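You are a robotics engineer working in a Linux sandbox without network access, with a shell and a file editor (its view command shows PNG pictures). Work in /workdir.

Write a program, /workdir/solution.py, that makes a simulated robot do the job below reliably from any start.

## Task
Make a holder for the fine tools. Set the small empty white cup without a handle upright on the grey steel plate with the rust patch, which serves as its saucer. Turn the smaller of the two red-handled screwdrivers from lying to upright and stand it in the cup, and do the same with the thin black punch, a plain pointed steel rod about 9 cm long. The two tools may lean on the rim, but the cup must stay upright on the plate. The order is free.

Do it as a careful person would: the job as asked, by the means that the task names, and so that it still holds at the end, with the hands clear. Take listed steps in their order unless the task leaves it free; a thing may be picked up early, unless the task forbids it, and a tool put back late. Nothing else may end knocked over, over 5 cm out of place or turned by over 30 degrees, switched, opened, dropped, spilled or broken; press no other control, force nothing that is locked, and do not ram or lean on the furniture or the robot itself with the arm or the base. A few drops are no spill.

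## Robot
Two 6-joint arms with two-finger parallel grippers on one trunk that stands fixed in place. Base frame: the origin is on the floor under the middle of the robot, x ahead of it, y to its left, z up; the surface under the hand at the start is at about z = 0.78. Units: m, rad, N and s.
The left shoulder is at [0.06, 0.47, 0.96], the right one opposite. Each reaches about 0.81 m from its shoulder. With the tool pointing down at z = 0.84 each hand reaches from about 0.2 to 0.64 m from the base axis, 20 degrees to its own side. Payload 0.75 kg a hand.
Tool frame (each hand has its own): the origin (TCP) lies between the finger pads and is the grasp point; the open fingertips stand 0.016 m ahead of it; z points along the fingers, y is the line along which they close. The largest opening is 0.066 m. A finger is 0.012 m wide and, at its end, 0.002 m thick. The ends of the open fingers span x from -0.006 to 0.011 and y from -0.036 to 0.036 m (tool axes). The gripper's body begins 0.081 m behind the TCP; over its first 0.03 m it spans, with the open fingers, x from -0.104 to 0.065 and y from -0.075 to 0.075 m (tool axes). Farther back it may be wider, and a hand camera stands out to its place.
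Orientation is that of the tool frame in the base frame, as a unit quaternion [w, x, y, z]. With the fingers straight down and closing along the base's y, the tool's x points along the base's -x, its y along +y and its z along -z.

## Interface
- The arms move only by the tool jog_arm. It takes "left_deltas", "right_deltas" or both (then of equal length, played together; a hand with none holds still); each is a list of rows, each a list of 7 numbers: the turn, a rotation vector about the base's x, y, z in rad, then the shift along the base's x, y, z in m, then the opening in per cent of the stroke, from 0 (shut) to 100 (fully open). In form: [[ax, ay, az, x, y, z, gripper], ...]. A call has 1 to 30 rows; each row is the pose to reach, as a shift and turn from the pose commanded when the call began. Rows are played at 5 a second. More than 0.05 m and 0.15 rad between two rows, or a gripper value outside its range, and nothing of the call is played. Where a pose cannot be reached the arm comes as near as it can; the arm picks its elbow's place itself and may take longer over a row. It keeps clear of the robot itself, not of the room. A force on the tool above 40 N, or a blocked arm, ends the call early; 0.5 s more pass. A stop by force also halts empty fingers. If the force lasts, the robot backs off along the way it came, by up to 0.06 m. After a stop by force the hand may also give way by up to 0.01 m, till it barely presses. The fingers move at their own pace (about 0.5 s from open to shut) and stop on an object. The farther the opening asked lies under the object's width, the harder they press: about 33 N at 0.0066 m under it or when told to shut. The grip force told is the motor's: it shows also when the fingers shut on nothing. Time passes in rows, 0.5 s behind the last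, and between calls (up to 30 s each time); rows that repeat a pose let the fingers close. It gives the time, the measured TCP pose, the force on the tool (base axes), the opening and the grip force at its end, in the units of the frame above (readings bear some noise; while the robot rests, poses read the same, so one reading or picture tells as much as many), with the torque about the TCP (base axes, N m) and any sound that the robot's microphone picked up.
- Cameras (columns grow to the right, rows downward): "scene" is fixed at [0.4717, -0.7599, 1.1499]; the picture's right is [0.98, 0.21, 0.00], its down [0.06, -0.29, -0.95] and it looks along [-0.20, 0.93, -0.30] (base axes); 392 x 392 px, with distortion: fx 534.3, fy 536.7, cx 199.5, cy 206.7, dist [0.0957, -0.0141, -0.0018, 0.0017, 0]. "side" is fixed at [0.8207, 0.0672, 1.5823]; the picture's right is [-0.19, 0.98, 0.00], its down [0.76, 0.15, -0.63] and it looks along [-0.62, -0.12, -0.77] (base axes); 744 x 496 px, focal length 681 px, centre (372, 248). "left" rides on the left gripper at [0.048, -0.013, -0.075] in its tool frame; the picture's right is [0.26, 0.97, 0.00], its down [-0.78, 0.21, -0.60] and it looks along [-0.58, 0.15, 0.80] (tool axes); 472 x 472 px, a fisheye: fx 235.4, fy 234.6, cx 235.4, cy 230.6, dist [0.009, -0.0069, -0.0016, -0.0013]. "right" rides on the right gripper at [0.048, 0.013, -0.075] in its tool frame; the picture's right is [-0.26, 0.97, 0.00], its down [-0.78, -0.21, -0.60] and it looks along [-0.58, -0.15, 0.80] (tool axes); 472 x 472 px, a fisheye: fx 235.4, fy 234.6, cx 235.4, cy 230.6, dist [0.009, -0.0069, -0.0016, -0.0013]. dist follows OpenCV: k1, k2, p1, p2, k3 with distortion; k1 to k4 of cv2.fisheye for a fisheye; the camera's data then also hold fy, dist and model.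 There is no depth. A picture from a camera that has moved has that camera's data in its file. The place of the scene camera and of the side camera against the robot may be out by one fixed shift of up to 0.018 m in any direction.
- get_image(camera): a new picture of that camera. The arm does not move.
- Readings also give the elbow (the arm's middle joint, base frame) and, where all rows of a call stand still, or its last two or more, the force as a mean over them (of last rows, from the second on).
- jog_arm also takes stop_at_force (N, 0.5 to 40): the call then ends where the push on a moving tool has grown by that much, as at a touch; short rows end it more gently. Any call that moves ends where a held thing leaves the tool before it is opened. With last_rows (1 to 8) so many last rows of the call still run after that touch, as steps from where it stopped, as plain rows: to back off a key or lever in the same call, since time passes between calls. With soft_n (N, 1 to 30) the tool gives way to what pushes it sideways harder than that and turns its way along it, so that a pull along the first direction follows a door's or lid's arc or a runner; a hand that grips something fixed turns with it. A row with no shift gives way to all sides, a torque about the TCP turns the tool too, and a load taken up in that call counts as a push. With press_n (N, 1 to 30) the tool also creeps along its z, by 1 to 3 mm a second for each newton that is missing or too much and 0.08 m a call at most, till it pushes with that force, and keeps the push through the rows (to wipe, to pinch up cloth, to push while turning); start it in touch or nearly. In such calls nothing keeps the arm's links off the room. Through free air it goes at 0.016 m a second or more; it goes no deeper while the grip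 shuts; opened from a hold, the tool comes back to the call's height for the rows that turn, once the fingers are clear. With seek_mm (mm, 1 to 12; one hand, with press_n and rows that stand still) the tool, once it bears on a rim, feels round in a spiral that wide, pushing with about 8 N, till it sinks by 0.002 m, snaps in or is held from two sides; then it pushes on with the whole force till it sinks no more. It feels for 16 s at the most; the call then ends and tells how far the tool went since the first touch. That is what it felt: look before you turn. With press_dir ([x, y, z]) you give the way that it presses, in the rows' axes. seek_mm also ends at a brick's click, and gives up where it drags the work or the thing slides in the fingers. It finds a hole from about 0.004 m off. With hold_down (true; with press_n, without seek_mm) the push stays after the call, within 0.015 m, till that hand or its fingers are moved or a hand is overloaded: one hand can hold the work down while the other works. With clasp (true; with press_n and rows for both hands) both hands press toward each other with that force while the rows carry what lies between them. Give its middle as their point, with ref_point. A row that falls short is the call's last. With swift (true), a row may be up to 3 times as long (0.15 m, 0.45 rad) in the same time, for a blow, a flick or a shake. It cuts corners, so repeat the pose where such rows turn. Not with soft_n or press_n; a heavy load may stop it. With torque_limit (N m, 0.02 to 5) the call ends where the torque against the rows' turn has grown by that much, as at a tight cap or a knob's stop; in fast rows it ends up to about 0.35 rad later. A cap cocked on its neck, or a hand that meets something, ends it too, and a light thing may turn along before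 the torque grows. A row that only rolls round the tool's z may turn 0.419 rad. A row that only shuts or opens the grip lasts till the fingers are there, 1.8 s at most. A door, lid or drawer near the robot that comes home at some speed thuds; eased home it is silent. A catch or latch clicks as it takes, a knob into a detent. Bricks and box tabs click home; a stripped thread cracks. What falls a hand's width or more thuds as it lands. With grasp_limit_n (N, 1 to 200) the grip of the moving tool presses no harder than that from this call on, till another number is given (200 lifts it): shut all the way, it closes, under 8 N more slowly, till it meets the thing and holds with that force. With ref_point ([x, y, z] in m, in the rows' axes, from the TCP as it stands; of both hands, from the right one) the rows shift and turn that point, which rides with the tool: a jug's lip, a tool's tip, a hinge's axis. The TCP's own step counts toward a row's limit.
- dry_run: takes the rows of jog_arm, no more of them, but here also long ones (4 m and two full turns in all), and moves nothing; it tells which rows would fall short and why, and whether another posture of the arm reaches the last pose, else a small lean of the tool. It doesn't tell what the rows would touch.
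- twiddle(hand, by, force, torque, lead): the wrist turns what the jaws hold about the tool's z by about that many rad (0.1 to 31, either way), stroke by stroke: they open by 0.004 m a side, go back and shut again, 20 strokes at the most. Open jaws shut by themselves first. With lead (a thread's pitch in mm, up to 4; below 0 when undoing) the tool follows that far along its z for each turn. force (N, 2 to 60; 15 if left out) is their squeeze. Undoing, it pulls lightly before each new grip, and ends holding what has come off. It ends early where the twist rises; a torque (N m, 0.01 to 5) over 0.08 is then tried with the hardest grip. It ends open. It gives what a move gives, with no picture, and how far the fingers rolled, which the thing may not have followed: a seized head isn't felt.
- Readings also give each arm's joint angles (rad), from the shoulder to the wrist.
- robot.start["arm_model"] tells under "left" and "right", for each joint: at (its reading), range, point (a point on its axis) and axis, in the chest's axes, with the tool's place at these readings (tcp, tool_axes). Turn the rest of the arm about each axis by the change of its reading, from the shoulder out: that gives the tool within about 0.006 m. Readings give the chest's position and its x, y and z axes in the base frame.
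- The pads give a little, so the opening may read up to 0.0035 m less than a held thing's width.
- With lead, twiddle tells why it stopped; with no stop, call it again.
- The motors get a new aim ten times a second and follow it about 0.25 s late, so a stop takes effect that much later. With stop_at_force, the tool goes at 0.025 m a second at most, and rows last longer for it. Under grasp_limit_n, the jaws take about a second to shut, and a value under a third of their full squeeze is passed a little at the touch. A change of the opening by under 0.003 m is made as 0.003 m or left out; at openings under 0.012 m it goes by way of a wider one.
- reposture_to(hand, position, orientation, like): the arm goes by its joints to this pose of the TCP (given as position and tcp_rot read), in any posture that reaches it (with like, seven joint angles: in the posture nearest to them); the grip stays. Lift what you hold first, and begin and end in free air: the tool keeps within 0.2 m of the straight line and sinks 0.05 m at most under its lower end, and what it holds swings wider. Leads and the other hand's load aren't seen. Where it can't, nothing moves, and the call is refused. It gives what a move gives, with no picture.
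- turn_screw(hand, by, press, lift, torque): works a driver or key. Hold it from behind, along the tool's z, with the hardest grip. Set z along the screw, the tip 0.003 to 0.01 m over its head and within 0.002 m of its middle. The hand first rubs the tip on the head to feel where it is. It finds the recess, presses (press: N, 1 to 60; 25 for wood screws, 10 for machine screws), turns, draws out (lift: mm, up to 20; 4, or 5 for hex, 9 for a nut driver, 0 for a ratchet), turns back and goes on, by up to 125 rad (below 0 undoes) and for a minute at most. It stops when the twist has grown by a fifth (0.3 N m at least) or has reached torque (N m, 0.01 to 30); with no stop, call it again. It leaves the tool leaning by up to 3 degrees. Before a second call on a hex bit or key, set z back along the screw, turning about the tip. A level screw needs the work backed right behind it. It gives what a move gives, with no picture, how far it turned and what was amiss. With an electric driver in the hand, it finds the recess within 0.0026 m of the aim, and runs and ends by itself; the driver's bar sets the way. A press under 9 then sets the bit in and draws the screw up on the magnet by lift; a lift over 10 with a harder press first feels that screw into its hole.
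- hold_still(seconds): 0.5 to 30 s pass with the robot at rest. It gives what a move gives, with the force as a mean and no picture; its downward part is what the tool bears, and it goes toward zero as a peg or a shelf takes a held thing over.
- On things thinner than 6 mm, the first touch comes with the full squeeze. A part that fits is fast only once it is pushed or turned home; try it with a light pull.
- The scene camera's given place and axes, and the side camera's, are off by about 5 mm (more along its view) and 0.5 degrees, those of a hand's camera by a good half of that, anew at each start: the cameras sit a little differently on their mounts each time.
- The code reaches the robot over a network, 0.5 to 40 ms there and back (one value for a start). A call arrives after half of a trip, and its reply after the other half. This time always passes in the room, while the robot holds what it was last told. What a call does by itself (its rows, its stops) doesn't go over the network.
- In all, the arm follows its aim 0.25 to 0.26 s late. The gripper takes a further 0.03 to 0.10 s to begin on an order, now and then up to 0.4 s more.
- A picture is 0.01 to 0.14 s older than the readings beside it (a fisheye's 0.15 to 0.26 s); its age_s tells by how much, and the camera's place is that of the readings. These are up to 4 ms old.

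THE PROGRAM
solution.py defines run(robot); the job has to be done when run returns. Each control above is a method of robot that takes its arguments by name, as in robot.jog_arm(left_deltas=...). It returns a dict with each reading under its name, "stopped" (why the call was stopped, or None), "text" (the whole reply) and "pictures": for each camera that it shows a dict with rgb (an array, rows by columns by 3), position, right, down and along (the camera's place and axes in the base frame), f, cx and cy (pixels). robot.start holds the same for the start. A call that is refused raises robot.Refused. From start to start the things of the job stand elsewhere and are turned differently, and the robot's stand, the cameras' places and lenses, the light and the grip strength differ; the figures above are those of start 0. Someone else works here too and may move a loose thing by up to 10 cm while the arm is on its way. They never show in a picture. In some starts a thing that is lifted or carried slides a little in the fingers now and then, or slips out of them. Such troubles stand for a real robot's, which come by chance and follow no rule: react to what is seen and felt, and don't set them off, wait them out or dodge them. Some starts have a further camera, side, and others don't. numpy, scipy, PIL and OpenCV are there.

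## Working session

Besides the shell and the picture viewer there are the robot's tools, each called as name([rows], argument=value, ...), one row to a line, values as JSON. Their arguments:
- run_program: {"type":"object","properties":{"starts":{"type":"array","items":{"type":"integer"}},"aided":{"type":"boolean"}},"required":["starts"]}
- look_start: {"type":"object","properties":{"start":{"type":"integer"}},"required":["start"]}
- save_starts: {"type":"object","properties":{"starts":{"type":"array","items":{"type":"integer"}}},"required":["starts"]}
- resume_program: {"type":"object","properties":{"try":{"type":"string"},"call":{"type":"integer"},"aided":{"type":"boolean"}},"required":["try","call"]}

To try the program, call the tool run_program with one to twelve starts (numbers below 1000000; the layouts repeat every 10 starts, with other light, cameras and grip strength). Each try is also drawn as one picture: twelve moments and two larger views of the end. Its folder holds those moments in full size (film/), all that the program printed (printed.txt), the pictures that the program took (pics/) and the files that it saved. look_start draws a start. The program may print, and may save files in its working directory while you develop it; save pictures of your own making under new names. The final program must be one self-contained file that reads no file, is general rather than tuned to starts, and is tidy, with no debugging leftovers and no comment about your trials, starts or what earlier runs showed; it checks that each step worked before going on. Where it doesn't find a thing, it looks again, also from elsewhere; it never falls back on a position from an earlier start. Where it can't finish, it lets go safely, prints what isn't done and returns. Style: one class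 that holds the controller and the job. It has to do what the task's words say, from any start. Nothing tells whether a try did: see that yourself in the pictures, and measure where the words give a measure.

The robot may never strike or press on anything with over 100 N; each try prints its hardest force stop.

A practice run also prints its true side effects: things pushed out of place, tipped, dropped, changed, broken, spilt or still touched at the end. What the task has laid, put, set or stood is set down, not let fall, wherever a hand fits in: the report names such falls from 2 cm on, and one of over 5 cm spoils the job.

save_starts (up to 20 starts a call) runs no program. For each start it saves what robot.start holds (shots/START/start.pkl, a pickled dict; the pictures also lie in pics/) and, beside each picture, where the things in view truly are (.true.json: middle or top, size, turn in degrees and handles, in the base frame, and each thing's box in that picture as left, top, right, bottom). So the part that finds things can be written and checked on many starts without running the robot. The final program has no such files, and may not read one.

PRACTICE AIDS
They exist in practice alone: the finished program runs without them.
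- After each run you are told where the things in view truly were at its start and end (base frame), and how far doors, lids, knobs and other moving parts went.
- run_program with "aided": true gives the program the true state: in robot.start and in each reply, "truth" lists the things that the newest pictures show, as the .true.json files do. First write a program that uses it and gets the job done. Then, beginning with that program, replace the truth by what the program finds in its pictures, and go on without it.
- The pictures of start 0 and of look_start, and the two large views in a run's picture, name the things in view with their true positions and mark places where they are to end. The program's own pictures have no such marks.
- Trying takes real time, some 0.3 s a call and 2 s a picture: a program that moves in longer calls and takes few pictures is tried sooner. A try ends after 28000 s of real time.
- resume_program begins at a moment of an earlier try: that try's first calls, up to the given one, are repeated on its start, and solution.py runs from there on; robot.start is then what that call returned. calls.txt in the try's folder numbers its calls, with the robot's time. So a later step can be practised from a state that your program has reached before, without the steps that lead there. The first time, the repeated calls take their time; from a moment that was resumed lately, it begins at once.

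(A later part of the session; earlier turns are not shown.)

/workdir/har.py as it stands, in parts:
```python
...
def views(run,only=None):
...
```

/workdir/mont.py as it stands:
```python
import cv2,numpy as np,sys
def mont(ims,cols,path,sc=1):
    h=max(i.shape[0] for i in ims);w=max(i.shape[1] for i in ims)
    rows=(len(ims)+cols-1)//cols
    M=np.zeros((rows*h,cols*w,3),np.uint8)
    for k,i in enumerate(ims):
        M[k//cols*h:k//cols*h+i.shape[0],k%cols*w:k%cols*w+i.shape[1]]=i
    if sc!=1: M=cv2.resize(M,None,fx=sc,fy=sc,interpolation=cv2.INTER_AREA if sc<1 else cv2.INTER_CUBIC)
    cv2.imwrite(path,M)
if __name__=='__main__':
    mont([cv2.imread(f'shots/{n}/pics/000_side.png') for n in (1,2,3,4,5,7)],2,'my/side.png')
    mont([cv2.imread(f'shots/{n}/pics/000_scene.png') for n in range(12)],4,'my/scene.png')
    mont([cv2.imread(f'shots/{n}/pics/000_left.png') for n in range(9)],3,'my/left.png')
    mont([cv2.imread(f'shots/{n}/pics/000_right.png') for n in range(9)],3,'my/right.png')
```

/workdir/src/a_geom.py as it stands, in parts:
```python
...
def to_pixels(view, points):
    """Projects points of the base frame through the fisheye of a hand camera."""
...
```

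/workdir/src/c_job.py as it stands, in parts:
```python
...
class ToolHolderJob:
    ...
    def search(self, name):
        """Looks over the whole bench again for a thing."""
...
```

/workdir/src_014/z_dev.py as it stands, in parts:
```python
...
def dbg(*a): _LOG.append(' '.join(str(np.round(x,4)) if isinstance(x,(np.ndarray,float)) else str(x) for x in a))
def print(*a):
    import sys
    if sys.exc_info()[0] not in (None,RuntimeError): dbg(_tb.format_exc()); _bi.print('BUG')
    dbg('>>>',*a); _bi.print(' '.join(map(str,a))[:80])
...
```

run_program(starts=[210,211,212,213,214,215,216,217,218,219,224,222])

```text
start 210: the program ran to its end; ended at 245 s after 112 calls; force stops 0; side effects: none; picture: runs/014_start210/film.png
truly, at the start (base frame, m): soap cup middle [0.462, -0.246, 0.815], turned 119.0 degrees; steel plate middle [0.465, -0.08, 0.784], turned -90.0 degrees; small screwdriver middle [0.389, 0.256, 0.786], turned -128.0 degrees; centre punch middle [0.355, -0.034, 0.783], turned 145.0 degrees; large screwdriver middle [0.394, 0.193, 0.792], turned -112.0 degrees; tailstock handwheel middle [0.376, 0.312, 0.883], turned to -0.0 degrees (shut 0.0, open 360.0); t-handle key middle [0.445, 0.135, 0.784], turned -35.0 degrees; wooden mallet middle [0.49, 0.096, 0.811], turned -90.0 degrees; black lever middle [0.455, 0.202, 0.787], turned -162.0 degrees; motor shaft middle [0.515, 0.214, 0.8], turned to -0.0 degrees (shut 0.0, open 360.0); sheet offcut middle [0.546, 0.055, 0.781], turned -90.0 degrees; spare motor middle [0.542, 0.251, 0.828], turned -118.0 degrees; feed handwheel middle [0.312, 0.33, 0.815], turned to 0.0 degrees (shut 0.0, open 360.0); spacer tube middle [0.576, 0.052, 0.787], turned -117.0 degrees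; live centre middle [0.376, 0.406, 0.885], turned to 0.0 degrees (shut 0.0, open 360.0); ball-peen hammer middle [0.616, 0.062, 0.791], turned -124.0 degrees
truly, at the end (base frame, m): soap cup middle [0.467, -0.081, 0.823], turned 134.0 degrees; steel plate middle [0.465, -0.08, 0.784], turned -90.0 degrees; small screwdriver middle [0.475, -0.09, 0.835], turned -101.0 degrees; centre punch middle [0.464, -0.093, 0.834], turned -87.0 degrees; live centre middle [0.376, 0.406, 0.885], turned to 0.0 degrees (shut 0.0, open 360.0); half-turned bar middle [0.376, 0.477, 0.885], turned 86.0 degrees; tailstock handwheel middle [0.376, 0.312, 0.883], turned to -0.0 degrees (shut 0.0, open 360.0); cross slide middle [0.322, 0.443, 0.849], slid to -0.0 (shut -0.022, open 0.009); first chuck jaw middle [0.384, 0.53, 0.898], slid to 0.0 (shut 0.0, open 0.004); second chuck jaw middle [0.36, 0.53, 0.885], slid to 0.0 (shut 0.0, open 0.004); lathe chuck middle [0.376, 0.545, 0.885], turned to 0.0 degrees (shut 0.0, open 360.0); cross slide handwheel middle [0.234, 0.453, 0.827], turned to -0.0 degrees (shut 0.0, open 360.0); lathe carriage middle [0.316, 0.453, 0.825], slid to 0.0 (shut -0.066, open 0.018); chuck ring middle [0.376, 0.555, 0.885], turned to 2.0 degrees (shut 0.0, open 170.0); third chuck jaw middle [0.384, 0.53, 0.872], slid to 0.0 (shut 0.0, open 0.004); feed handwheel middle [0.312, 0.33, 0.815], turned to 0.0 degrees (shut 0.0, open 360.0)
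truly, parts that move: tailstock handwheel turns from 0 (shut) to 360 (open) degrees: -0 at the start, -0 to -0 on the way, -0 at the end; motor shaft turns from 0 (shut) to 360 (open) degrees: -0 at the start, -0 to -0 on the way, -0 at the end; feed handwheel turns from 0 (shut) to 360 (open) degrees: 0 at the start, 0 to 0 on the way, 0 at the end; live centre turns from 0 (shut) to 360 (open) degrees: 0 at the start, 0 to 0 on the way, 0 at the end; cross slide slides from -22 (shut) to 9 (open) mm: -0 at the start, -0 to -0 on the way, -0 at the end; first chuck jaw slides from 0 (shut) to 4 (open) mm: 0 at the start, 0 to 0 on the way, 0 at the end; lathe carriage slides from -66 (shut) to 18 (open) mm: 0 at the start, 0 to 0 on the way, 0 at the end; second chuck jaw slides from 0 (shut) to 4 (open) mm: 0 at the start, 0 to 0 on the way, 0 at the end
Done: the cup is on the plate and both tools stand in it.

start 211: the program ran to its end; ended at 328 s after 139 calls; force stops 0; side effects: none; picture: runs/014_start211/film.png
truly, at the start (base frame, m): soap cup middle [0.42, -0.247, 0.815], turned 174.0 degrees; steel plate middle [0.435, -0.133, 0.784], turned 168.0 degrees; small screwdriver middle [0.389, 0.256, 0.786], turned -128.0 degrees; centre punch middle [0.283, -0.109, 0.783], turned 140.0 degrees; large screwdriver middle [0.394, 0.192, 0.792], turned -112.0 degrees; tailstock handwheel middle [0.376, 0.312, 0.883], turned to -0.0 degrees (shut 0.0, open 360.0); t-handle key middle [0.445, 0.134, 0.784], turned -35.0 degrees; black lever middle [0.455, 0.202, 0.787], turned -162.0 degrees; wooden mallet middle [0.49, 0.096, 0.811], turned -90.0 degrees; feed handwheel middle [0.312, 0.33, 0.815], turned to 0.0 degrees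 (shut 0.0, open 360.0); motor shaft middle [0.515, 0.214, 0.8], turned to -0.0 degrees (shut 0.0, open 360.0); sheet offcut middle [0.546, 0.055, 0.781], turned -90.0 degrees; spare motor middle [0.542, 0.251, 0.828], turned -118.0 degrees; spacer tube middle [0.576, 0.052, 0.787], turned -117.0 degrees; swarf tangle middle [0.33, 0.398, 0.829], turned -90.0 degrees; ball-peen hammer middle [0.616, 0.062, 0.791], turned -124.0 degrees
truly, at the end (base frame, m): soap cup middle [0.436, -0.132, 0.823], turned -175.0 degrees; steel plate middle [0.435, -0.133, 0.784], turned 168.0 degrees; small screwdriver middle [0.436, -0.134, 0.831], turned -168.0 degrees; centre punch middle [0.435, -0.121, 0.834], turned 72.0 degrees; half-turned bar middle [0.376, 0.476, 0.885], turned 86.0 degrees; tailstock handwheel middle [0.376, 0.312, 0.883], turned to -0.0 degrees (shut 0.0, open 360.0); cross slide middle [0.322, 0.443, 0.849], slid to -0.0 (shut -0.022, open 0.009); first chuck jaw middle [0.384, 0.53, 0.898], slid to 0.0 (shut 0.0, open 0.004); second chuck jaw middle [0.361, 0.53, 0.885], slid to 0.0 (shut 0.0, open 0.004); lathe chuck middle [0.376, 0.545, 0.885], turned to 0.0 degrees (shut 0.0, open 360.0); cross slide handwheel middle [0.234, 0.453, 0.827], turned to -0.0 degrees (shut 0.0, open 360.0); lathe carriage middle [0.316, 0.453, 0.825], slid to 0.0 (shut -0.066, open 0.018); chuck ring middle [0.376, 0.555, 0.885], turned to 2.0 degrees (shut 0.0, open 170.0); third chuck jaw middle [0.384, 0.53, 0.872], slid to 0.0 (shut 0.0, open 0.004); feed handwheel middle [0.312, 0.33, 0.815], turned to 0.0 degrees (shut 0.0, open 360.0); paper strip middle [0.29, 0.464, 0.788], its own corners [[0.283, 0.578, 0.788], [0.283, 0.351, 0.788], [0.296, 0.351, 0.788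], [0.296, 0.578, 0.788]], 100% lying open
truly, parts that move: tailstock handwheel turns from 0 (shut) to 360 (open) degrees: -0 at the start, -0 to -0 on the way, -0 at the end; feed handwheel turns from 0 (shut) to 360 (open) degrees: 0 at the start, 0 to 0 on the way, 0 at the end; motor shaft turns from 0 (shut) to 360 (open) degrees: -0 at the start, -0 to -0 on the way, -0 at the end; drill lever turns from 0 (shut) to 72 (open) degrees: -0 at the start, -0 to -0 on the way, -0 at the end; cross slide slides from -22 (shut) to 9 (open) mm: -0 at the start, -0 to -0 on the way, -0 at the end; first chuck jaw slides from 0 (shut) to 4 (open) mm: 0 at the start, 0 to 0 on the way, 0 at the end; lathe carriage slides from -66 (shut) to 18 (open) mm: 0 at the start, 0 to 0 on the way, 0 at the end; second chuck jaw slides from 0 (shut) to 4 (open) mm: 0 at the start, 0 to 0 on the way, 0 at the end
stand_tool: the right arm stopped in row 9 (right hand): the held thing left the
Done: the cup is on the plate and both tools stand in it.

start 212: the simulator could not run this start; take another

start 213: the simulator could not run this start; take another

start 214: the simulator could not run this start; take another

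start 215: the program ran to its end; ended at 273 s after 116 calls; force stops 0; side effects: none; picture: runs/014_start215/film.png
truly, at the start (base frame, m): soap cup middle [0.445, -0.146, 0.815], turned 27.0 degrees; steel plate middle [0.465, -0.03, 0.784], turned -90.0 degrees; small screwdriver middle [0.389, 0.306, 0.786], turned -128.0 degrees; centre punch middle [0.316, 0.115, 0.783], turned 108.0 degrees; large screwdriver middle [0.394, 0.243, 0.792], turned -112.0 degrees; tailstock handwheel middle [0.376, 0.362, 0.883], turned to -0.0 degrees (shut 0.0, open 360.0); t-handle key middle [0.445, 0.185, 0.784], turned -35.0 degrees; wooden mallet middle [0.49, 0.146, 0.811], turned -90.0 degrees; black lever middle [0.455, 0.252, 0.787], turned -162.0 degrees; motor shaft middle [0.515, 0.264, 0.8], turned to -0.0 degrees (shut 0.0, open 360.0); feed handwheel middle [0.312, 0.38, 0.815], turned to 0.0 degrees (shut 0.0, open 360.0); sheet offcut middle [0.546, 0.105, 0.781], turned -90.0 degrees; tailstock quill middle [0.376, 0.432, 0.885], slid to 0.0 (shut -0.008, open 0.014); spare motor middle [0.542, 0.301, 0.828], turned -118.0 degrees; spacer tube middle [0.576, 0.102, 0.787], turned -117.0 degrees; live centre middle [0.376, 0.456, 0.885], turned to 0.0 degrees (shut 0.0, open 360.0)
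truly, at the end (base frame, m): soap cup middle [0.468, -0.031, 0.823], turned 34.0 degrees; steel plate middle [0.465, -0.03, 0.784], turned -90.0 degrees; small screwdriver middle [0.471, -0.034, 0.834], turned -97.0 degrees; centre punch middle [0.466, -0.044, 0.834], turned -83.0 degrees; tailstock quill middle [0.376, 0.432, 0.885], slid to 0.0 (shut -0.008, open 0.014); tailstock handwheel middle [0.376, 0.362, 0.883], turned to -0.0 degrees (shut 0.0, open 360.0); live centre middle [0.376, 0.456, 0.885], turned to 0.0 degrees (shut 0.0, open 360.0); cross slide middle [0.322, 0.493, 0.849], slid to -0.0 (shut -0.022, open 0.009); swarf tangle middle [0.33, 0.448, 0.829], turned -90.0 degrees; feed handwheel middle [0.312, 0.38, 0.815], turned to 0.0 degrees (shut 0.0, open 360.0); first chuck jaw middle [0.384, 0.58, 0.898], slid to 0.0 (shut 0.0, open 0.004); cross slide handwheel middle [0.234, 0.503, 0.827], turned to -0.0 degrees (shut 0.0, open 360.0); lathe carriage middle [0.316, 0.503, 0.825], slid to 0.0 (shut -0.066, open 0.018); lathe chuck middle [0.376, 0.595, 0.885], turned to 0.0 degrees (shut 0.0, open 360.0); large screwdriver middle [0.394, 0.243, 0.792], turned -112.0 degrees; barrel plug middle [0.485, 0.457, 0.785], turned -46.0 degrees
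truly, parts that move: tailstock handwheel turns from 0 (shut) to 360 (open) degrees: -0 at the start, -0 to -0 on the way, -0 at the end; motor shaft turns from 0 (shut) to 360 (open) degrees: -0 at the start, -0 to -0 on the way, -0 at the end; feed handwheel turns from 0 (shut) to 360 (open) degrees: 0 at the start, 0 to 0 on the way, 0 at the end; tailstock quill slides from -8 (shut) to 14 (open) mm: 0 at the start, 0 to 0 on the way, 0 at the end; live centre turns from 0 (shut) to 360 (open) degrees: 0 at the start, 0 to 0 on the way, 0 at the end; cross slide slides from -22 (shut) to 9 (open) mm: -0 at the start, -0 to -0 on the way, -0 at the end; first chuck jaw slides from 0 (shut) to 4 (open) mm: 0 at the start, 0 to 0 on the way, 0 at the end; cross slide handwheel turns from 0 (shut) to 360 (open) degrees: -0 at the start, -0 to -0 on the way, -0 at the end
Done: the cup is on the plate and both tools stand in it.

start 216: the program ran to its end; ended at 283 s after 112 calls; force stops 0; side effects: none; picture: runs/014_start216/film.png
truly, at the start (base frame, m): soap cup middle [0.338, -0.336, 0.815], turned 101.0 degrees; steel plate middle [0.355, -0.186, 0.784], turned -130.0 degrees; small screwdriver middle [0.389, 0.206, 0.786], turned -128.0 degrees; centre punch middle [0.293, 0.114, 0.783], turned 115.0 degrees; large screwdriver middle [0.394, 0.143, 0.792], turned -112.0 degrees; tailstock handwheel middle [0.376, 0.262, 0.883], turned to -0.0 degrees (shut 0.0, open 360.0); t-handle key middle [0.445, 0.085, 0.784], turned -35.0 degrees; black lever middle [0.455, 0.152, 0.787], turned -162.0 degrees; wooden mallet middle [0.49, 0.046, 0.811], turned -90.0 degrees; drill lever middle [0.686, -0.445, 1.043], turned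 to -0.0 degrees (shut 0.0, open 72.0); emery stick middle [0.541, -0.405, 0.785], turned 85.0 degrees; drill switch middle [0.689, -0.4, 0.972], turned to 0.0 degrees (shut 0.0, open 24.0); feed handwheel middle [0.312, 0.28, 0.815], turned to 0.0 degrees (shut 0.0, open 360.0); sheet offcut middle [0.546, 0.005, 0.781], turned -90.0 degrees; motor shaft middle [0.515, 0.164, 0.8], turned to -0.0 degrees (shut 0.0, open 360.0); spacer tube middle [0.576, 0.002, 0.787], turned -117.0 degrees
truly, at the end (base frame, m): soap cup middle [0.353, -0.185, 0.823], turned 123.0 degrees; steel plate middle [0.355, -0.186, 0.784], turned -130.0 degrees; small screwdriver middle [0.363, -0.191, 0.834], turned -89.0 degrees; centre punch middle [0.353, -0.197, 0.834], turned -79.0 degrees; first chuck jaw middle [0.384, 0.48, 0.898], slid to 0.0 (shut 0.0, open 0.004); lathe chuck middle [0.376, 0.495, 0.885], turned to 0.0 degrees (shut 0.0, open 360.0); cross slide middle [0.322, 0.393, 0.849], slid to -0.0 (shut -0.022, open 0.009); cross slide handwheel middle [0.234, 0.403, 0.827], turned to -0.0 degrees (shut 0.0, open 360.0); tailstock handwheel middle [0.376, 0.262, 0.883], turned to -0.0 degrees (shut 0.0, open 360.0); lathe carriage middle [0.316, 0.403, 0.825], slid to 0.0 (shut -0.066, open 0.018); swarf tangle middle [0.33, 0.348, 0.829], turned -90.0 degrees; paper strip middle [0.29, 0.414, 0.788], its own corners [[0.283, 0.528, 0.788], [0.283, 0.301, 0.788], [0.296, 0.301, 0.788], [0.296, 0.528, 0.788]], 100% lying open; feed handwheel middle [0.312, 0.28, 0.815], turned to 0.0 degrees (shut 0.0, open 360.0); barrel plug middle [0.485, 0.357, 0.785], turned -46.0 degrees; wedge clamp middle [0.5, 0.45, 0.783], turned -90.0 degrees; switch cord middle [0.265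, 0.445, 0.704]
truly, parts that move: tailstock handwheel turns from 0 (shut) to 360 (open) degrees: -0 at the start, -0 to -0 on the way, -0 at the end; drill lever turns from 0 (shut) to 72 (open) degrees: -0 at the start, -0 to -0 on the way, -0 at the end; drill switch turns from 0 (shut) to 24 (open) degrees: 0 at the start, 0 to 0 on the way, 0 at the end; feed handwheel turns from 0 (shut) to 360 (open) degrees: 0 at the start, 0 to 0 on the way, 0 at the end; motor shaft turns from 0 (shut) to 360 (open) degrees: -0 at the start, -0 to -0 on the way, -0 at the end; cross slide slides from -22 (shut) to 9 (open) mm: -0 at the start, -0 to -0 on the way, -0 at the end; first chuck jaw slides from 0 (shut) to 4 (open) mm: 0 at the start, 0 to 0 on the way, 0 at the end; second chuck jaw slides from 0 (shut) to 4 (open) mm: 0 at the start, 0 to 0 on the way, 0 at the end
Done: the cup is on the plate and both tools stand in it.

start 217: the program ran to its end; ended at 549 s after 217 calls; force stops 0; side effects: none; picture: runs/014_start217/film.png
truly, at the start (base frame, m): soap cup middle [0.314, -0.157, 0.815], turned 50.0 degrees; steel plate middle [0.448, -0.084, 0.784], turned 96.0 degrees; small screwdriver middle [0.389, 0.256, 0.786], turned -128.0 degrees; centre punch middle [0.311, 0.068, 0.783], turned -179.0 degrees; tailstock handwheel middle [0.376, 0.312, 0.883], turned to -0.0 degrees (shut 0.0, open 360.0); large screwdriver middle [0.394, 0.193, 0.792], turned -112.0 degrees; feed handwheel middle [0.312, 0.33, 0.815], turned to 0.0 degrees (shut 0.0, open 360.0); black lever middle [0.455, 0.202, 0.787], turned -162.0 degrees; t-handle key middle [0.445, 0.135, 0.784], turned -35.0 degrees; wooden mallet middle [0.49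, 0.096, 0.811], turned -90.0 degrees; live centre middle [0.376, 0.406, 0.885], turned to 0.0 degrees (shut 0.0, open 360.0); motor shaft middle [0.515, 0.214, 0.8], turned to -0.0 degrees (shut 0.0, open 360.0); spare motor middle [0.542, 0.251, 0.828], turned -118.0 degrees; swarf tangle middle [0.33, 0.398, 0.829], turned -90.0 degrees; sheet offcut middle [0.546, 0.055, 0.781], turned -90.0 degrees; cross slide middle [0.322, 0.443, 0.849], slid to -0.0 (shut -0.022, open 0.009)
truly, at the end (base frame, m): soap cup middle [0.449, -0.082, 0.823], turned 46.0 degrees; steel plate middle [0.448, -0.084, 0.784], turned 96.0 degrees; small screwdriver middle [0.457, -0.08, 0.831], turned 98.0 degrees; centre punch middle [0.443, -0.072, 0.833], turned 87.0 degrees; live centre middle [0.376, 0.406, 0.885], turned to 0.0 degrees (shut 0.0, open 360.0); half-turned bar middle [0.376, 0.477, 0.885], turned 86.0 degrees; tailstock handwheel middle [0.376, 0.312, 0.883], turned to -0.0 degrees (shut 0.0, open 360.0); cross slide middle [0.322, 0.443, 0.849], slid to -0.0 (shut -0.022, open 0.009); first chuck jaw middle [0.384, 0.53, 0.898], slid to 0.0 (shut 0.0, open 0.004); second chuck jaw middle [0.36, 0.53, 0.885], slid to 0.0 (shut 0.0, open 0.004); lathe chuck middle [0.376, 0.545, 0.885], turned to 0.0 degrees (shut 0.0, open 360.0); cross slide handwheel middle [0.234, 0.453, 0.827], turned to -0.0 degrees (shut 0.0, open 360.0); lathe carriage middle [0.316, 0.453, 0.825], slid to 0.0 (shut -0.066, open 0.018); third chuck jaw middle [0.384, 0.53, 0.872], slid to 0.0 (shut 0.0, open 0.004); feed handwheel middle [0.312, 0.33, 0.815], turned to 0.0 degrees (shut 0.0, open 360.0); paper strip middle [0.29, 0.464, 0.788], its own corners [[0.283, 0.578, 0.788],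 [0.283, 0.351, 0.788], [0.296, 0.351, 0.788], [0.296, 0.578, 0.788]], 100% lying open
truly, parts that move: tailstock handwheel turns from 0 (shut) to 360 (open) degrees: -0 at the start, -0 to -0 on the way, -0 at the end; feed handwheel turns from 0 (shut) to 360 (open) degrees: 0 at the start, 0 to 0 on the way, 0 at the end; live centre turns from 0 (shut) to 360 (open) degrees: 0 at the start, 0 to 0 on the way, 0 at the end; motor shaft turns from 0 (shut) to 360 (open) degrees: -0 at the start, -0 to -0 on the way, -0 at the end; cross slide slides from -22 (shut) to 9 (open) mm: -0 at the start, -0 to -0 on the way, -0 at the end; first chuck jaw slides from 0 (shut) to 4 (open) mm: 0 at the start, 0 to 0 on the way, 0 at the end; lathe carriage slides from -66 (shut) to 18 (open) mm: 0 at the start, 0 to 0 on the way, 0 at the end; second chuck jaw slides from 0 (shut) to 4 (open) mm: 0 at the start, 0 to 0 on the way, 0 at the end
stand_tool: the left arm stopped in row 5 (left hand): the held thing left the t
stand_tool: the left arm stopped in row 27 (left hand): the held thing left the 
stand_tool: the right arm stopped in row 6 (right hand): the held thing left the
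Done: the cup is on the plate and both tools stand in it.

start 218: the program ran to its end; ended at 278 s after 128 calls; force stops 0; side effects: none; picture: runs/014_start218/film.png
truly, at the start (base frame, m): soap cup middle [0.34, -0.296, 0.815], turned 161.0 degrees; steel plate middle [0.397, -0.176, 0.784], turned 82.0 degrees; small screwdriver middle [0.389, 0.206, 0.786], turned -128.0 degrees; centre punch middle [0.317, -0.003, 0.783], turned -17.0 degrees; large screwdriver middle [0.394, 0.142, 0.792], turned -112.0 degrees; tailstock handwheel middle [0.376, 0.262, 0.883], turned to -0.0 degrees (shut 0.0, open 360.0); t-handle key middle [0.445, 0.084, 0.784], turned -35.0 degrees; black lever middle [0.455, 0.152, 0.787], turned -162.0 degrees; emery stick middle [0.541, -0.405, 0.785], turned 85.0 degrees; wooden mallet middle [0.49, 0.046, 0.811], turned -90.0 degrees; brass bar middle [0.595, -0.204, 0.791], turned 86.0 degrees; feed handwheel middle [0.312, 0.28, 0.815], turned to 0.0 degrees (shut 0.0, open 360.0); bar tray middle [0.595, -0.203, 0.785], turned -90.0 degrees; aluminium bar middle [0.595, -0.161, 0.791], turned 87.0 degrees; drill switch middle [0.689, -0.4, 0.972], turned to 0.0 degrees (shut 0.0, open 24.0); motor shaft middle [0.515, 0.164, 0.8], turned to -0.0 degrees (shut 0.0, open 360.0)
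truly, at the end (base frame, m): soap cup middle [0.396, -0.175, 0.823], turned 171.0 degrees; steel plate middle [0.397, -0.176, 0.784], turned 82.0 degrees; small screwdriver middle [0.395, -0.182, 0.831], turned -10.0 degrees; centre punch middle [0.4, -0.172, 0.831], turned 91.0 degrees; half-turned bar middle [0.376, 0.426, 0.885], turned 86.0 degrees; live centre middle [0.376, 0.356, 0.885], turned to 0.0 degrees (shut 0.0, open 360.0); first chuck jaw middle [0.384, 0.48, 0.898], slid to 0.0 (shut 0.0, open 0.004); second chuck jaw middle [0.361, 0.48, 0.885], slid to 0.0 (shut 0.0, open 0.004); tailstock quill middle [0.376, 0.332, 0.885], slid to 0.0 (shut -0.008, open 0.014); cross slide middle [0.322, 0.393, 0.849], slid to -0.0 (shut -0.022, open 0.009); lathe chuck middle [0.376, 0.495, 0.885], turned to 0.0 degrees (shut 0.0, open 360.0); chuck ring middle [0.376, 0.505, 0.885], turned to 2.0 degrees (shut 0.0, open 170.0); third chuck jaw middle [0.384, 0.48, 0.872], slid to 0.0 (shut 0.0, open 0.004); cross slide handwheel middle [0.234, 0.403, 0.827], turned to -0.0 degrees (shut 0.0, open 360.0); tailstock handwheel middle [0.376, 0.262, 0.883], turned to -0.0 degrees (shut 0.0, open 360.0); swarf ball middle [0.356, 0.35, 0.837], turned -90.0 degrees
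truly, parts that move: tailstock handwheel turns from 0 (shut) to 360 (open) degrees: -0 at the start, -0 to -0 on the way, -0 at the end; feed handwheel turns from 0 (shut) to 360 (open) degrees: 0 at the start, 0 to 0 on the way, 0 at the end; drill switch turns from 0 (shut) to 24 (open) degrees: 0 at the start, 0 to 0 on the way, 0 at the end; motor shaft turns from 0 (shut) to 360 (open) degrees: -0 at the start, -0 to -0 on the way, -0 at the end; tailstock quill slides from -8 (shut) to 14 (open) mm: 0 at the start, 0 to 0 on the way, 0 at the end; live centre turns from 0 (shut) to 360 (open) degrees: 0 at the start, 0 to 0 on the way, 0 at the end; cross slide slides from -22 (shut) to 9 (open) mm: -0 at the start, -0 to -0 on the way, -0 at the end; first chuck jaw slides from 0 (shut) to 4 (open) mm: 0 at the start, 0 to 0 on the way, 0 at the end
Done: the cup is on the plate and both tools stand in it.

start 219: the simulator could not run this start; take another

start 224: the program ran to its end; ended at 389 s after 155 calls; force stops 0; side effects: none; picture: runs/014_start224/film.png
truly, at the start (base frame, m): soap cup middle [0.468, -0.328, 0.815], turned -177.0 degrees; steel plate middle [0.505, -0.169, 0.784], turned -101.0 degrees; small screwdriver middle [0.439, 0.206, 0.786], turned -128.0 degrees; centre punch middle [0.346, -0.046, 0.783], turned -18.0 degrees; large screwdriver middle [0.444, 0.142, 0.792], turned -112.0 degrees; tailstock handwheel middle [0.426, 0.262, 0.883], turned to -0.0 degrees (shut 0.0, open 360.0); t-handle key middle [0.495, 0.084, 0.784], turned -35.0 degrees; feed handwheel middle [0.362, 0.28, 0.815], turned to 0.0 degrees (shut 0.0, open 360.0); black lever middle [0.505, 0.152, 0.787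], turned -162.0 degrees; wooden mallet middle [0.54, 0.046, 0.811], turned -90.0 degrees; tailstock quill middle [0.426, 0.332, 0.885], slid to 0.0 (shut -0.008, open 0.014); motor shaft middle [0.565, 0.164, 0.8], turned to -0.0 degrees (shut 0.0, open 360.0); sheet offcut middle [0.596, 0.005, 0.781], turned -90.0 degrees; live centre middle [0.426, 0.356, 0.885], turned to 0.0 degrees (shut 0.0, open 360.0); swarf tangle middle [0.38, 0.348, 0.829], turned -90.0 degrees; swarf ball middle [0.406, 0.35, 0.837], turned -90.0 degrees
truly, at the end (base frame, m): soap cup middle [0.504, -0.157, 0.823], turned -156.0 degrees; steel plate middle [0.505, -0.169, 0.784], turned -101.0 degrees; small screwdriver middle [0.496, -0.147, 0.834], turned 63.0 degrees; centre punch middle [0.507, -0.147, 0.833], turned 76.0 degrees; half-turned bar middle [0.426, 0.426, 0.885], turned 86.0 degrees; live centre middle [0.426, 0.356, 0.885], turned to 0.0 degrees (shut 0.0, open 360.0); cross slide middle [0.372, 0.393, 0.849], slid to -0.0 (shut -0.022, open 0.009); cross slide handwheel middle [0.284, 0.403, 0.827], turned to -0.0 degrees (shut 0.0, open 360.0); tailstock quill middle [0.426, 0.332, 0.885], slid to 0.0 (shut -0.008, open 0.014); lathe chuck middle [0.426, 0.495, 0.885], turned to 0.0 degrees (shut 0.0, open 360.0); lathe carriage middle [0.366, 0.403, 0.825], slid to 0.0 (shut -0.066, open 0.018); swarf ball middle [0.406, 0.35, 0.837], turned -90.0 degrees; tailstock handwheel middle [0.426, 0.262, 0.883], turned to -0.0 degrees (shut 0.0, open 360.0); paper strip middle [0.34, 0.414, 0.788], its own corners [[0.333, 0.528, 0.788], [0.333, 0.301, 0.788], [0.346, 0.301, 0.788], [0.346, 0.528, 0.788]], 100% lying open; feed handwheel middle [0.362, 0.28, 0.815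], turned to 0.0 degrees (shut 0.0, open 360.0); switch cord middle [0.315, 0.445, 0.704]
truly, parts that move: tailstock handwheel turns from 0 (shut) to 360 (open) degrees: -0 at the start, -0 to -0 on the way, -0 at the end; feed handwheel turns from 0 (shut) to 360 (open) degrees: 0 at the start, 0 to 0 on the way, 0 at the end; tailstock quill slides from -8 (shut) to 14 (open) mm: 0 at the start, 0 to 0 on the way, 0 at the end; motor shaft turns from 0 (shut) to 360 (open) degrees: -0 at the start, -0 to -0 on the way, -0 at the end; live centre turns from 0 (shut) to 360 (open) degrees: 0 at the start, 0 to 0 on the way, 0 at the end; cross slide slides from -22 (shut) to 9 (open) mm: -0 at the start, -0 to -0 on the way, -0 at the end; second chuck jaw slides from 0 (shut) to 4 (open) mm: 0 at the start, 0 to 0 on the way, 0 at the end; lathe carriage slides from -66 (shut) to 18 (open) mm: 0 at the start, 0 to 0 on the way, 0 at the end
stand_tool: the screwdriver did not go into the cup
Done: the cup is on the plate and both tools stand in it.

start 222: the program ran to its end; ended at 271 s after 112 calls; force stops 0; side effects: none; picture: runs/014_start222/film.png
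truly, at the start (base frame, m): soap cup middle [0.385, -0.104, 0.815], turned 24.0 degrees; steel plate middle [0.512, -0.092, 0.784], turned -81.0 degrees; small screwdriver middle [0.439, 0.256, 0.786], turned -128.0 degrees; centre punch middle [0.332, 0.008, 0.783], turned -108.0 degrees; tailstock handwheel middle [0.426, 0.312, 0.883], turned to -0.0 degrees (shut 0.0, open 360.0); large screwdriver middle [0.444, 0.193, 0.792], turned -112.0 degrees; feed handwheel middle [0.362, 0.33, 0.815], turned to 0.0 degrees (shut 0.0, open 360.0); tailstock quill middle [0.426, 0.382, 0.885], slid to 0.0 (shut -0.008, open 0.014); black lever middle [0.505, 0.202, 0.787], turned -162.0 degrees; live centre middle [0.426, 0.406, 0.885], turned to 0.0 degrees (shut 0.0, open 360.0); t-handle key middle [0.495, 0.135, 0.784], turned -35.0 degrees; wooden mallet middle [0.54, 0.096, 0.811], turned -90.0 degrees; swarf tangle middle [0.38, 0.398, 0.829], turned -90.0 degrees; motor shaft middle [0.565, 0.214, 0.8], turned to -0.0 degrees (shut 0.0, open 360.0); spare motor middle [0.592, 0.251, 0.828], turned -118.0 degrees; cross slide middle [0.372, 0.443, 0.849], slid to -0.0 (shut -0.022, open 0.009)
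truly, at the end (base frame, m): soap cup middle [0.516, -0.092, 0.823], turned 15.0 degrees; steel plate middle [0.512, -0.092, 0.784], turned -81.0 degrees; small screwdriver middle [0.527, -0.092, 0.834], turned 106.0 degrees; centre punch middle [0.517, -0.081, 0.833], turned 66.0 degrees; live centre middle [0.426, 0.406, 0.885], turned to 0.0 degrees (shut 0.0, open 360.0); tailstock quill middle [0.426, 0.382, 0.885], slid to 0.0 (shut -0.008, open 0.014); cross slide middle [0.372, 0.443, 0.849], slid to -0.0 (shut -0.022, open 0.009); half-turned bar middle [0.426, 0.477, 0.885], turned 86.0 degrees; cross slide handwheel middle [0.284, 0.453, 0.827], turned to -0.0 degrees (shut 0.0, open 360.0); tailstock handwheel middle [0.426, 0.312, 0.883], turned to -0.0 degrees (shut 0.0, open 360.0); second chuck jaw middle [0.41, 0.53, 0.885], slid to 0.0 (shut 0.0, open 0.004); first chuck jaw middle [0.434, 0.53, 0.898], slid to 0.0 (shut 0.0, open 0.004); swarf tangle middle [0.38, 0.398, 0.829], turned -90.0 degrees; lathe carriage middle [0.366, 0.453, 0.825], slid to 0.0 (shut -0.066, open 0.018); lathe chuck middle [0.426, 0.545, 0.885], turned to 0.0 degrees (shut 0.0, open 360.0); feed handwheel middle [0.362, 0.33, 0.815], turned to 0.0 degrees (shut 0.0, open 360.0)
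truly, parts that move: tailstock handwheel turns from 0 (shut) to 360 (open) degrees: -0 at the start, -0 to -0 on the way, -0 at the end; feed handwheel turns from 0 (shut) to 360 (open) degrees: 0 at the start, 0 to 0 on the way, 0 at the end; tailstock quill slides from -8 (shut) to 14 (open) mm: 0 at the start, 0 to 0 on the way, 0 at the end; live centre turns from 0 (shut) to 360 (open) degrees: 0 at the start, 0 to 0 on the way, 0 at the end; motor shaft turns from 0 (shut) to 360 (open) degrees: -0 at the start, -0 to -0 on the way, -0 at the end; cross slide slides from -22 (shut) to 9 (open) mm: -0 at the start, -0 to -0 on the way, -0 at the end; lathe carriage slides from -66 (shut) to 18 (open) mm: 0 at the start, 0 to 0 on the way, 0 at the end; first chuck jaw slides from 0 (shut) to 4 (open) mm: 0 at the start, 0 to 0 on the way, 0 at the end
Done: the cup is on the plate and both tools stand in it.
```

```bash
cd /workdir; ls -d runs/014*; ls runs/014_start212 2>&1 | head; df -h /workdir | tail -1; du -sh runs; cut -c1-165 runs/014_start224/dbg.txt | grep -B26 -A1 ">>> stand_tool" | grep -v "find_cup .0.15"; tail -1 runs/014_*/dbg.txt | grep cpu | tr '\n' ' '
```

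```text
runs/014_start210
runs/014_start211
runs/014_start212
runs/014_start213
runs/014_start214
runs/014_start215
runs/014_start216
runs/014_start217
runs/014_start218
runs/014_start219
runs/014_start222
runs/014_start224
pics
printed.txt
solution.py
/dev/vda        252G  5.2G   77G   7% /
3.7G	runs
94 update screwdriver 0.0013 truth None
98 move left [ 0.504 -0.14   0.972] err [-0.3  0.7 -2.4] [ 0.4  0.3 -0.1] F [1.9, -2.4, -8.0] t 221.0
99 move left [ 0.504 -0.14   0.972] err [ 0.2  0.5 -0.7] [ 0.2  0.  -0.1] F [0.1, -0.6, -6.7] t 222.1
99 hover ('left', 'screwdriver') -15 13.835 tilt 80.0
100 travel right [ 0.468 -0.22   1.007] err [-0.4 -0.1 -0.3] [-0.6 -0.5  0.2] F [-11.1, -6.8, -2.1] t 226.1
101 look ('right',) ties 117 dz -2.1 op 0.0657
      find_held_tool [] (1.0, [[-0.007, 0.0018, 0.0108], [0.0755, 0.0021, 0.0415]])
101 update_held screwdriver 0.0002 mid [ 0.5132 -0.1574  0.9366] truth None d None
      find_cup [0.015] (0.86, [[0.5053, -0.1547, 0.788], [0.5053, -0.1547, 0.858]])
101 update cup 0.0004 truth None
101 aim_at_cup ('left', 'screwdriver') 13.835 foot [ 0.0109 -0.0099  0.0353]
102 move left [ 0.504 -0.14   0.927] err [1.9 1.  0.4] [ 0.2 -0.1  0.2] F [-2.8, 3.6, 5.9] t 231.8
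103 look ('right',) ties 120 dz -2.1 op 0.0657
      find_held_tool [] (0.99, [[-0.007, 0.0018, 0.0108], [0.0755, 0.0021, 0.0414]])
103 update_held screwdriver 0.0002 mid [ 0.5147 -0.1567  0.8887] truth None d None
      find_cup [0.015] (0.87, [[0.5056, -0.1545, 0.788], [0.5059, -0.1548, 0.858]])
103 update cup 0.0006 truth None
104 move left [ 0.504 -0.14   0.877] err [ 1.1 -1.3 10.1] [-0.7 -0.4 -0. ] F [-12.3, 17.6, 11.5] t 236.7
105 look ('right',) ties 123 dz -2.1 op 0.0657
      find_held_tool [] (0.98, [[-0.007, 0.0018, 0.0109], [0.0759, 0.0021, 0.0405]])
105 update_held screwdriver 0.001 mid [ 0.5138 -0.1592  0.8486] truth None d None
      find_cup [0.015] (0.9, [[0.5055, -0.1552, 0.788], [0.5058, -0.1558, 0.858]])
105 update cup 0.001 truth None
>>> stand_tool: the screwdriver did not go into the cup
107 travel right [ 0.27 -0.4   1.1 ] err [-2.7 -0.9 -1.4] [0.4 0.3 0.1] F [8.3, 3.8, 5.5] t 246.7tail: option used in invalid context -- 1
```

```bash
cd /workdir; for s in 212 213 214 219; do echo $s $(ls runs/014_start$s/pics | wc -l) $(ls runs/014_start$s/pics | tail -1); cat runs/014_start$s/printed.txt; ls -l --time-style=full-iso runs/014_start$s/printed.txt; done; ls -l --time-style=full-iso runs/014_start*/dbg.txt | cut -c24-; for f in runs/014_*/dbg.txt; do tail -n1 $f; done | tr '\n' ' '; grep "find_standing_tool" runs/014_start224/dbg.txt | cut -c1-140; python3 - <<'E'
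from har import *
V=views('014_start224',{101,103,105})
ims=[]
for v in V:
    c=to_pixels(v,np.array([0.505,-0.155,0.87])).astype(int); im=v.rgb[max(c[1]-80,0):c[1]+80,max(c[0]-80,0):c[0]+80,::-1]; ims.append(cv2.resize(im,(480,480),interpolation=cv2.INTER_CUBIC))
mont(ims,3,'my/v.png',1)
E
```

```text
212 62 111_left.png
-rw-r--r-- 1 agent agent 0 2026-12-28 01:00:14.693601636 +0000 runs/014_start212/printed.txt
213 70 128_left.png
stand_tool: the fingers did not close on the butt of the punch
stand_tool: the left arm stopped in row 9 (left hand): the held thing left the t
-rw-r--r-- 1 agent agent 144 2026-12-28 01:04:51.129903517 +0000 runs/014_start213/printed.txt
214 64 103_right.png
-rw-r--r-- 1 agent agent 0 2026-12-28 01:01:01.698103854 +0000 runs/014_start214/printed.txt
219 68 117_right.png
-rw-r--r-- 1 agent agent 0 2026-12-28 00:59:24.777262421 +0000 runs/014_start219/printed.txt
t 18351 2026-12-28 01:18:18.827323807 +0000 runs/014_start210/dbg.txt
t 23497 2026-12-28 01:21:09.691112462 +0000 runs/014_start211/dbg.txt
t 18922 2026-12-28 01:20:08.825974780 +0000 runs/014_start215/dbg.txt
t 18492 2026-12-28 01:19:44.955165843 +0000 runs/014_start216/dbg.txt
t 35183 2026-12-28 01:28:00.116766149 +0000 runs/014_start217/dbg.txt
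t 21198 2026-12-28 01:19:07.626538228 +0000 runs/014_start218/dbg.txt
t 18531 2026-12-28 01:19:56.927368739 +0000 runs/014_start222/dbg.txt
t 24564 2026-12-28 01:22:30.425416920 +0000 runs/014_start224/dbg.txt
cpu 89.4932 cpu 126.4888 cpu 90.3836 cpu 91.0639 cpu 159.1461 cpu 91.4911 cpu 88.5086 cpu 105.5665       find_standing_tool ['punch'] (0.94, [[0.5103, -0.1309, 0.873], [0.5035, -0.1589, 0.792]])
      find_standing_tool ['punch'] (0.97, [[0.5092, -0.1318, 0.8735], [0.5053, -0.1589, 0.792]])
      find_standing_tool ['punch'] (0.41, [[0.5176, -0.1312, 0.8701], [0.5003, -0.1627, 0.792]])
      find_standing_tool ['screwdriver'] (0.93, [[0.507, -0.1324, 0.8741], [0.4892, -0.1586, 0.792]])
```

View /workdir/my/v.png

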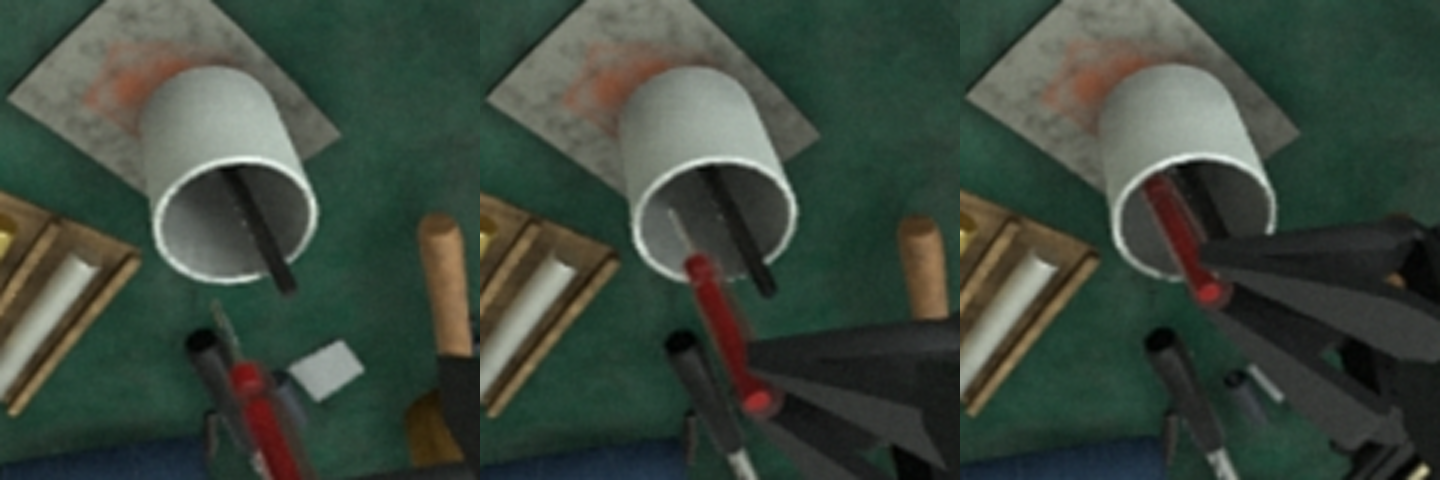

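```bash
cd /workdir; cat > t37.py <<'E'
import glob,re,sys,numpy as np
for f in sorted(sum([glob.glob(f'runs/{r}_*/dbg.txt') for r in sys.argv[1:]],[])):
    L=open(f).read().split('\n'); out=[]
    for i,l in enumerate(L):
        m=re.match(r"\d+ aim_at_cup \('(\w+)', '(\w+)'\) (\S+)",l)
        if m:
            hv=[x for x in L[:i] if ' hover ' in x][-1].split(')')[1].split()
            mv=[x for x in L[i:i+24] if ' move ' in x][:2]
            e=[re.search(r'err \[(.*?)\]',x)[1].split()[2] for x in mv]
            out.append(f"{m[1][0]}{m[2][0]} c{float(m[3]):.0f} sw{hv[0]} t{hv[-1][:-2]} z{e[-1]}")
    print(f[5:-8],' | '.join(out))
E
python3 t37.py 010 012 013 014
```

```text
010_start0 rp c1 sw-60 t70 z-0.7 | ls c4 sw30 t73 z1.1
010_start1 rp c1 sw-75 t70 z0.3 | ls c5 sw30 t66 z-2.
010_start3 ls c1 sw30 t56 z0.2
010_start4 lp c5 sw15 t84 z-1.2 | ls c9 sw15 t74 z11.5 | ls c8 sw15 t87 z-0.7
010_start5 lp c1 sw45 t70 z-0. | ls c4 sw45 t46 z4.
010_start6 lp c2 sw-30 t76 z4.4 | ls c10 sw-30 t66 z11.8 | ls c10 sw30 t71 z12.2 | ls c9 sw30 t66 z10.5 | ls c10 sw-30 t74 z0.1
010_start7 rp c1 sw-60 t69 z1.3 | ls c5 sw30 t71 z2.2
010_start9 rp c1 sw-60 t69 z1.5 | ls c5 sw30 t66 z0.7
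012_start30 rp c1 sw30 t70 z0.4 | ls c8 sw-30 t70 z-0.
012_start31 rp c1 sw75 t70 z-0.7 | ls c7 sw-30 t66 z-1.1
012_start34 rp c1 sw45 t82 z0.5 | rs c4 sw75 t66 z-0.4
012_start36 rp c1 sw60 t76 z1.1 | rs c8 sw45 t74 z1.3
012_start39 lp c6 sw30 t90 z1.1 | ls c6 sw-30 t74 z-0.2
013_start100 rp c1 sw-15 t70 z-0.1 | ls c4 sw30 t74 z0.3 | rs c5 sw45 t66 z-0.4
013_start101 rp c1 sw45 t70 z-2.2 | ls c8 sw-15 t66 z-1.3
013_start102 rp c1 sw30 t70 z-1.5 | ls c11 sw-30 t79 z4.2
013_start103 lp c2 sw-30 t70 z2.8 | ls c4 sw-30 t66 z-0.1
013_start104 rp c1 sw45 t70 z-1.9 | ls c13 sw-15 t74 z0.3
013_start105 lp c2 sw30 t70 z-1.4 | ls c5 sw30 t66 z0.4
013_start106 lp c2 sw-30 t76 z2.7 | ls c8 sw-15 t80 z2.6
013_start107 lp c1 sw-30 t70 z-1.1 | ls c2 sw-30 t66 z-0.7
013_start108 rp c1 sw45 t70 z-0.9 | ls c10 sw-15 t80 z1.6
013_start109 rp c1 sw30 t66 z-0.5 | ls c7 sw-30 t66 z0.7
014_start210 lp c1 sw-30 t70 z1.2 | ls c6 sw-30 t66 z-3.3
014_start211 rp c1 sw45 t70 z-1. | ls c8 sw-15 t66 z-2.
014_start215 lp c2 sw-30 t70 z-0.7 | ls c4 sw-45 t53 z-1.6
014_start216 lp c2 sw-30 t76 z0.4 | ls c9 sw30 t66 z-3.1
014_start217 rp c1 sw45 t61 z-1.4 | ls c8 sw-15 t68 z-0.4
014_start218 rp c1 sw60 t83 z-0.1 | ls c10 sw-15 t61 z1.2
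014_start222 rp c1 sw30 t70 z0.9 | ls c10 sw-30 t69 z-1.8
014_start224 rp c1 sw45 t80 z0.5 | ls c14 sw-15 t80 z10.1 | rs c5 sw30 t66 z0.8
```

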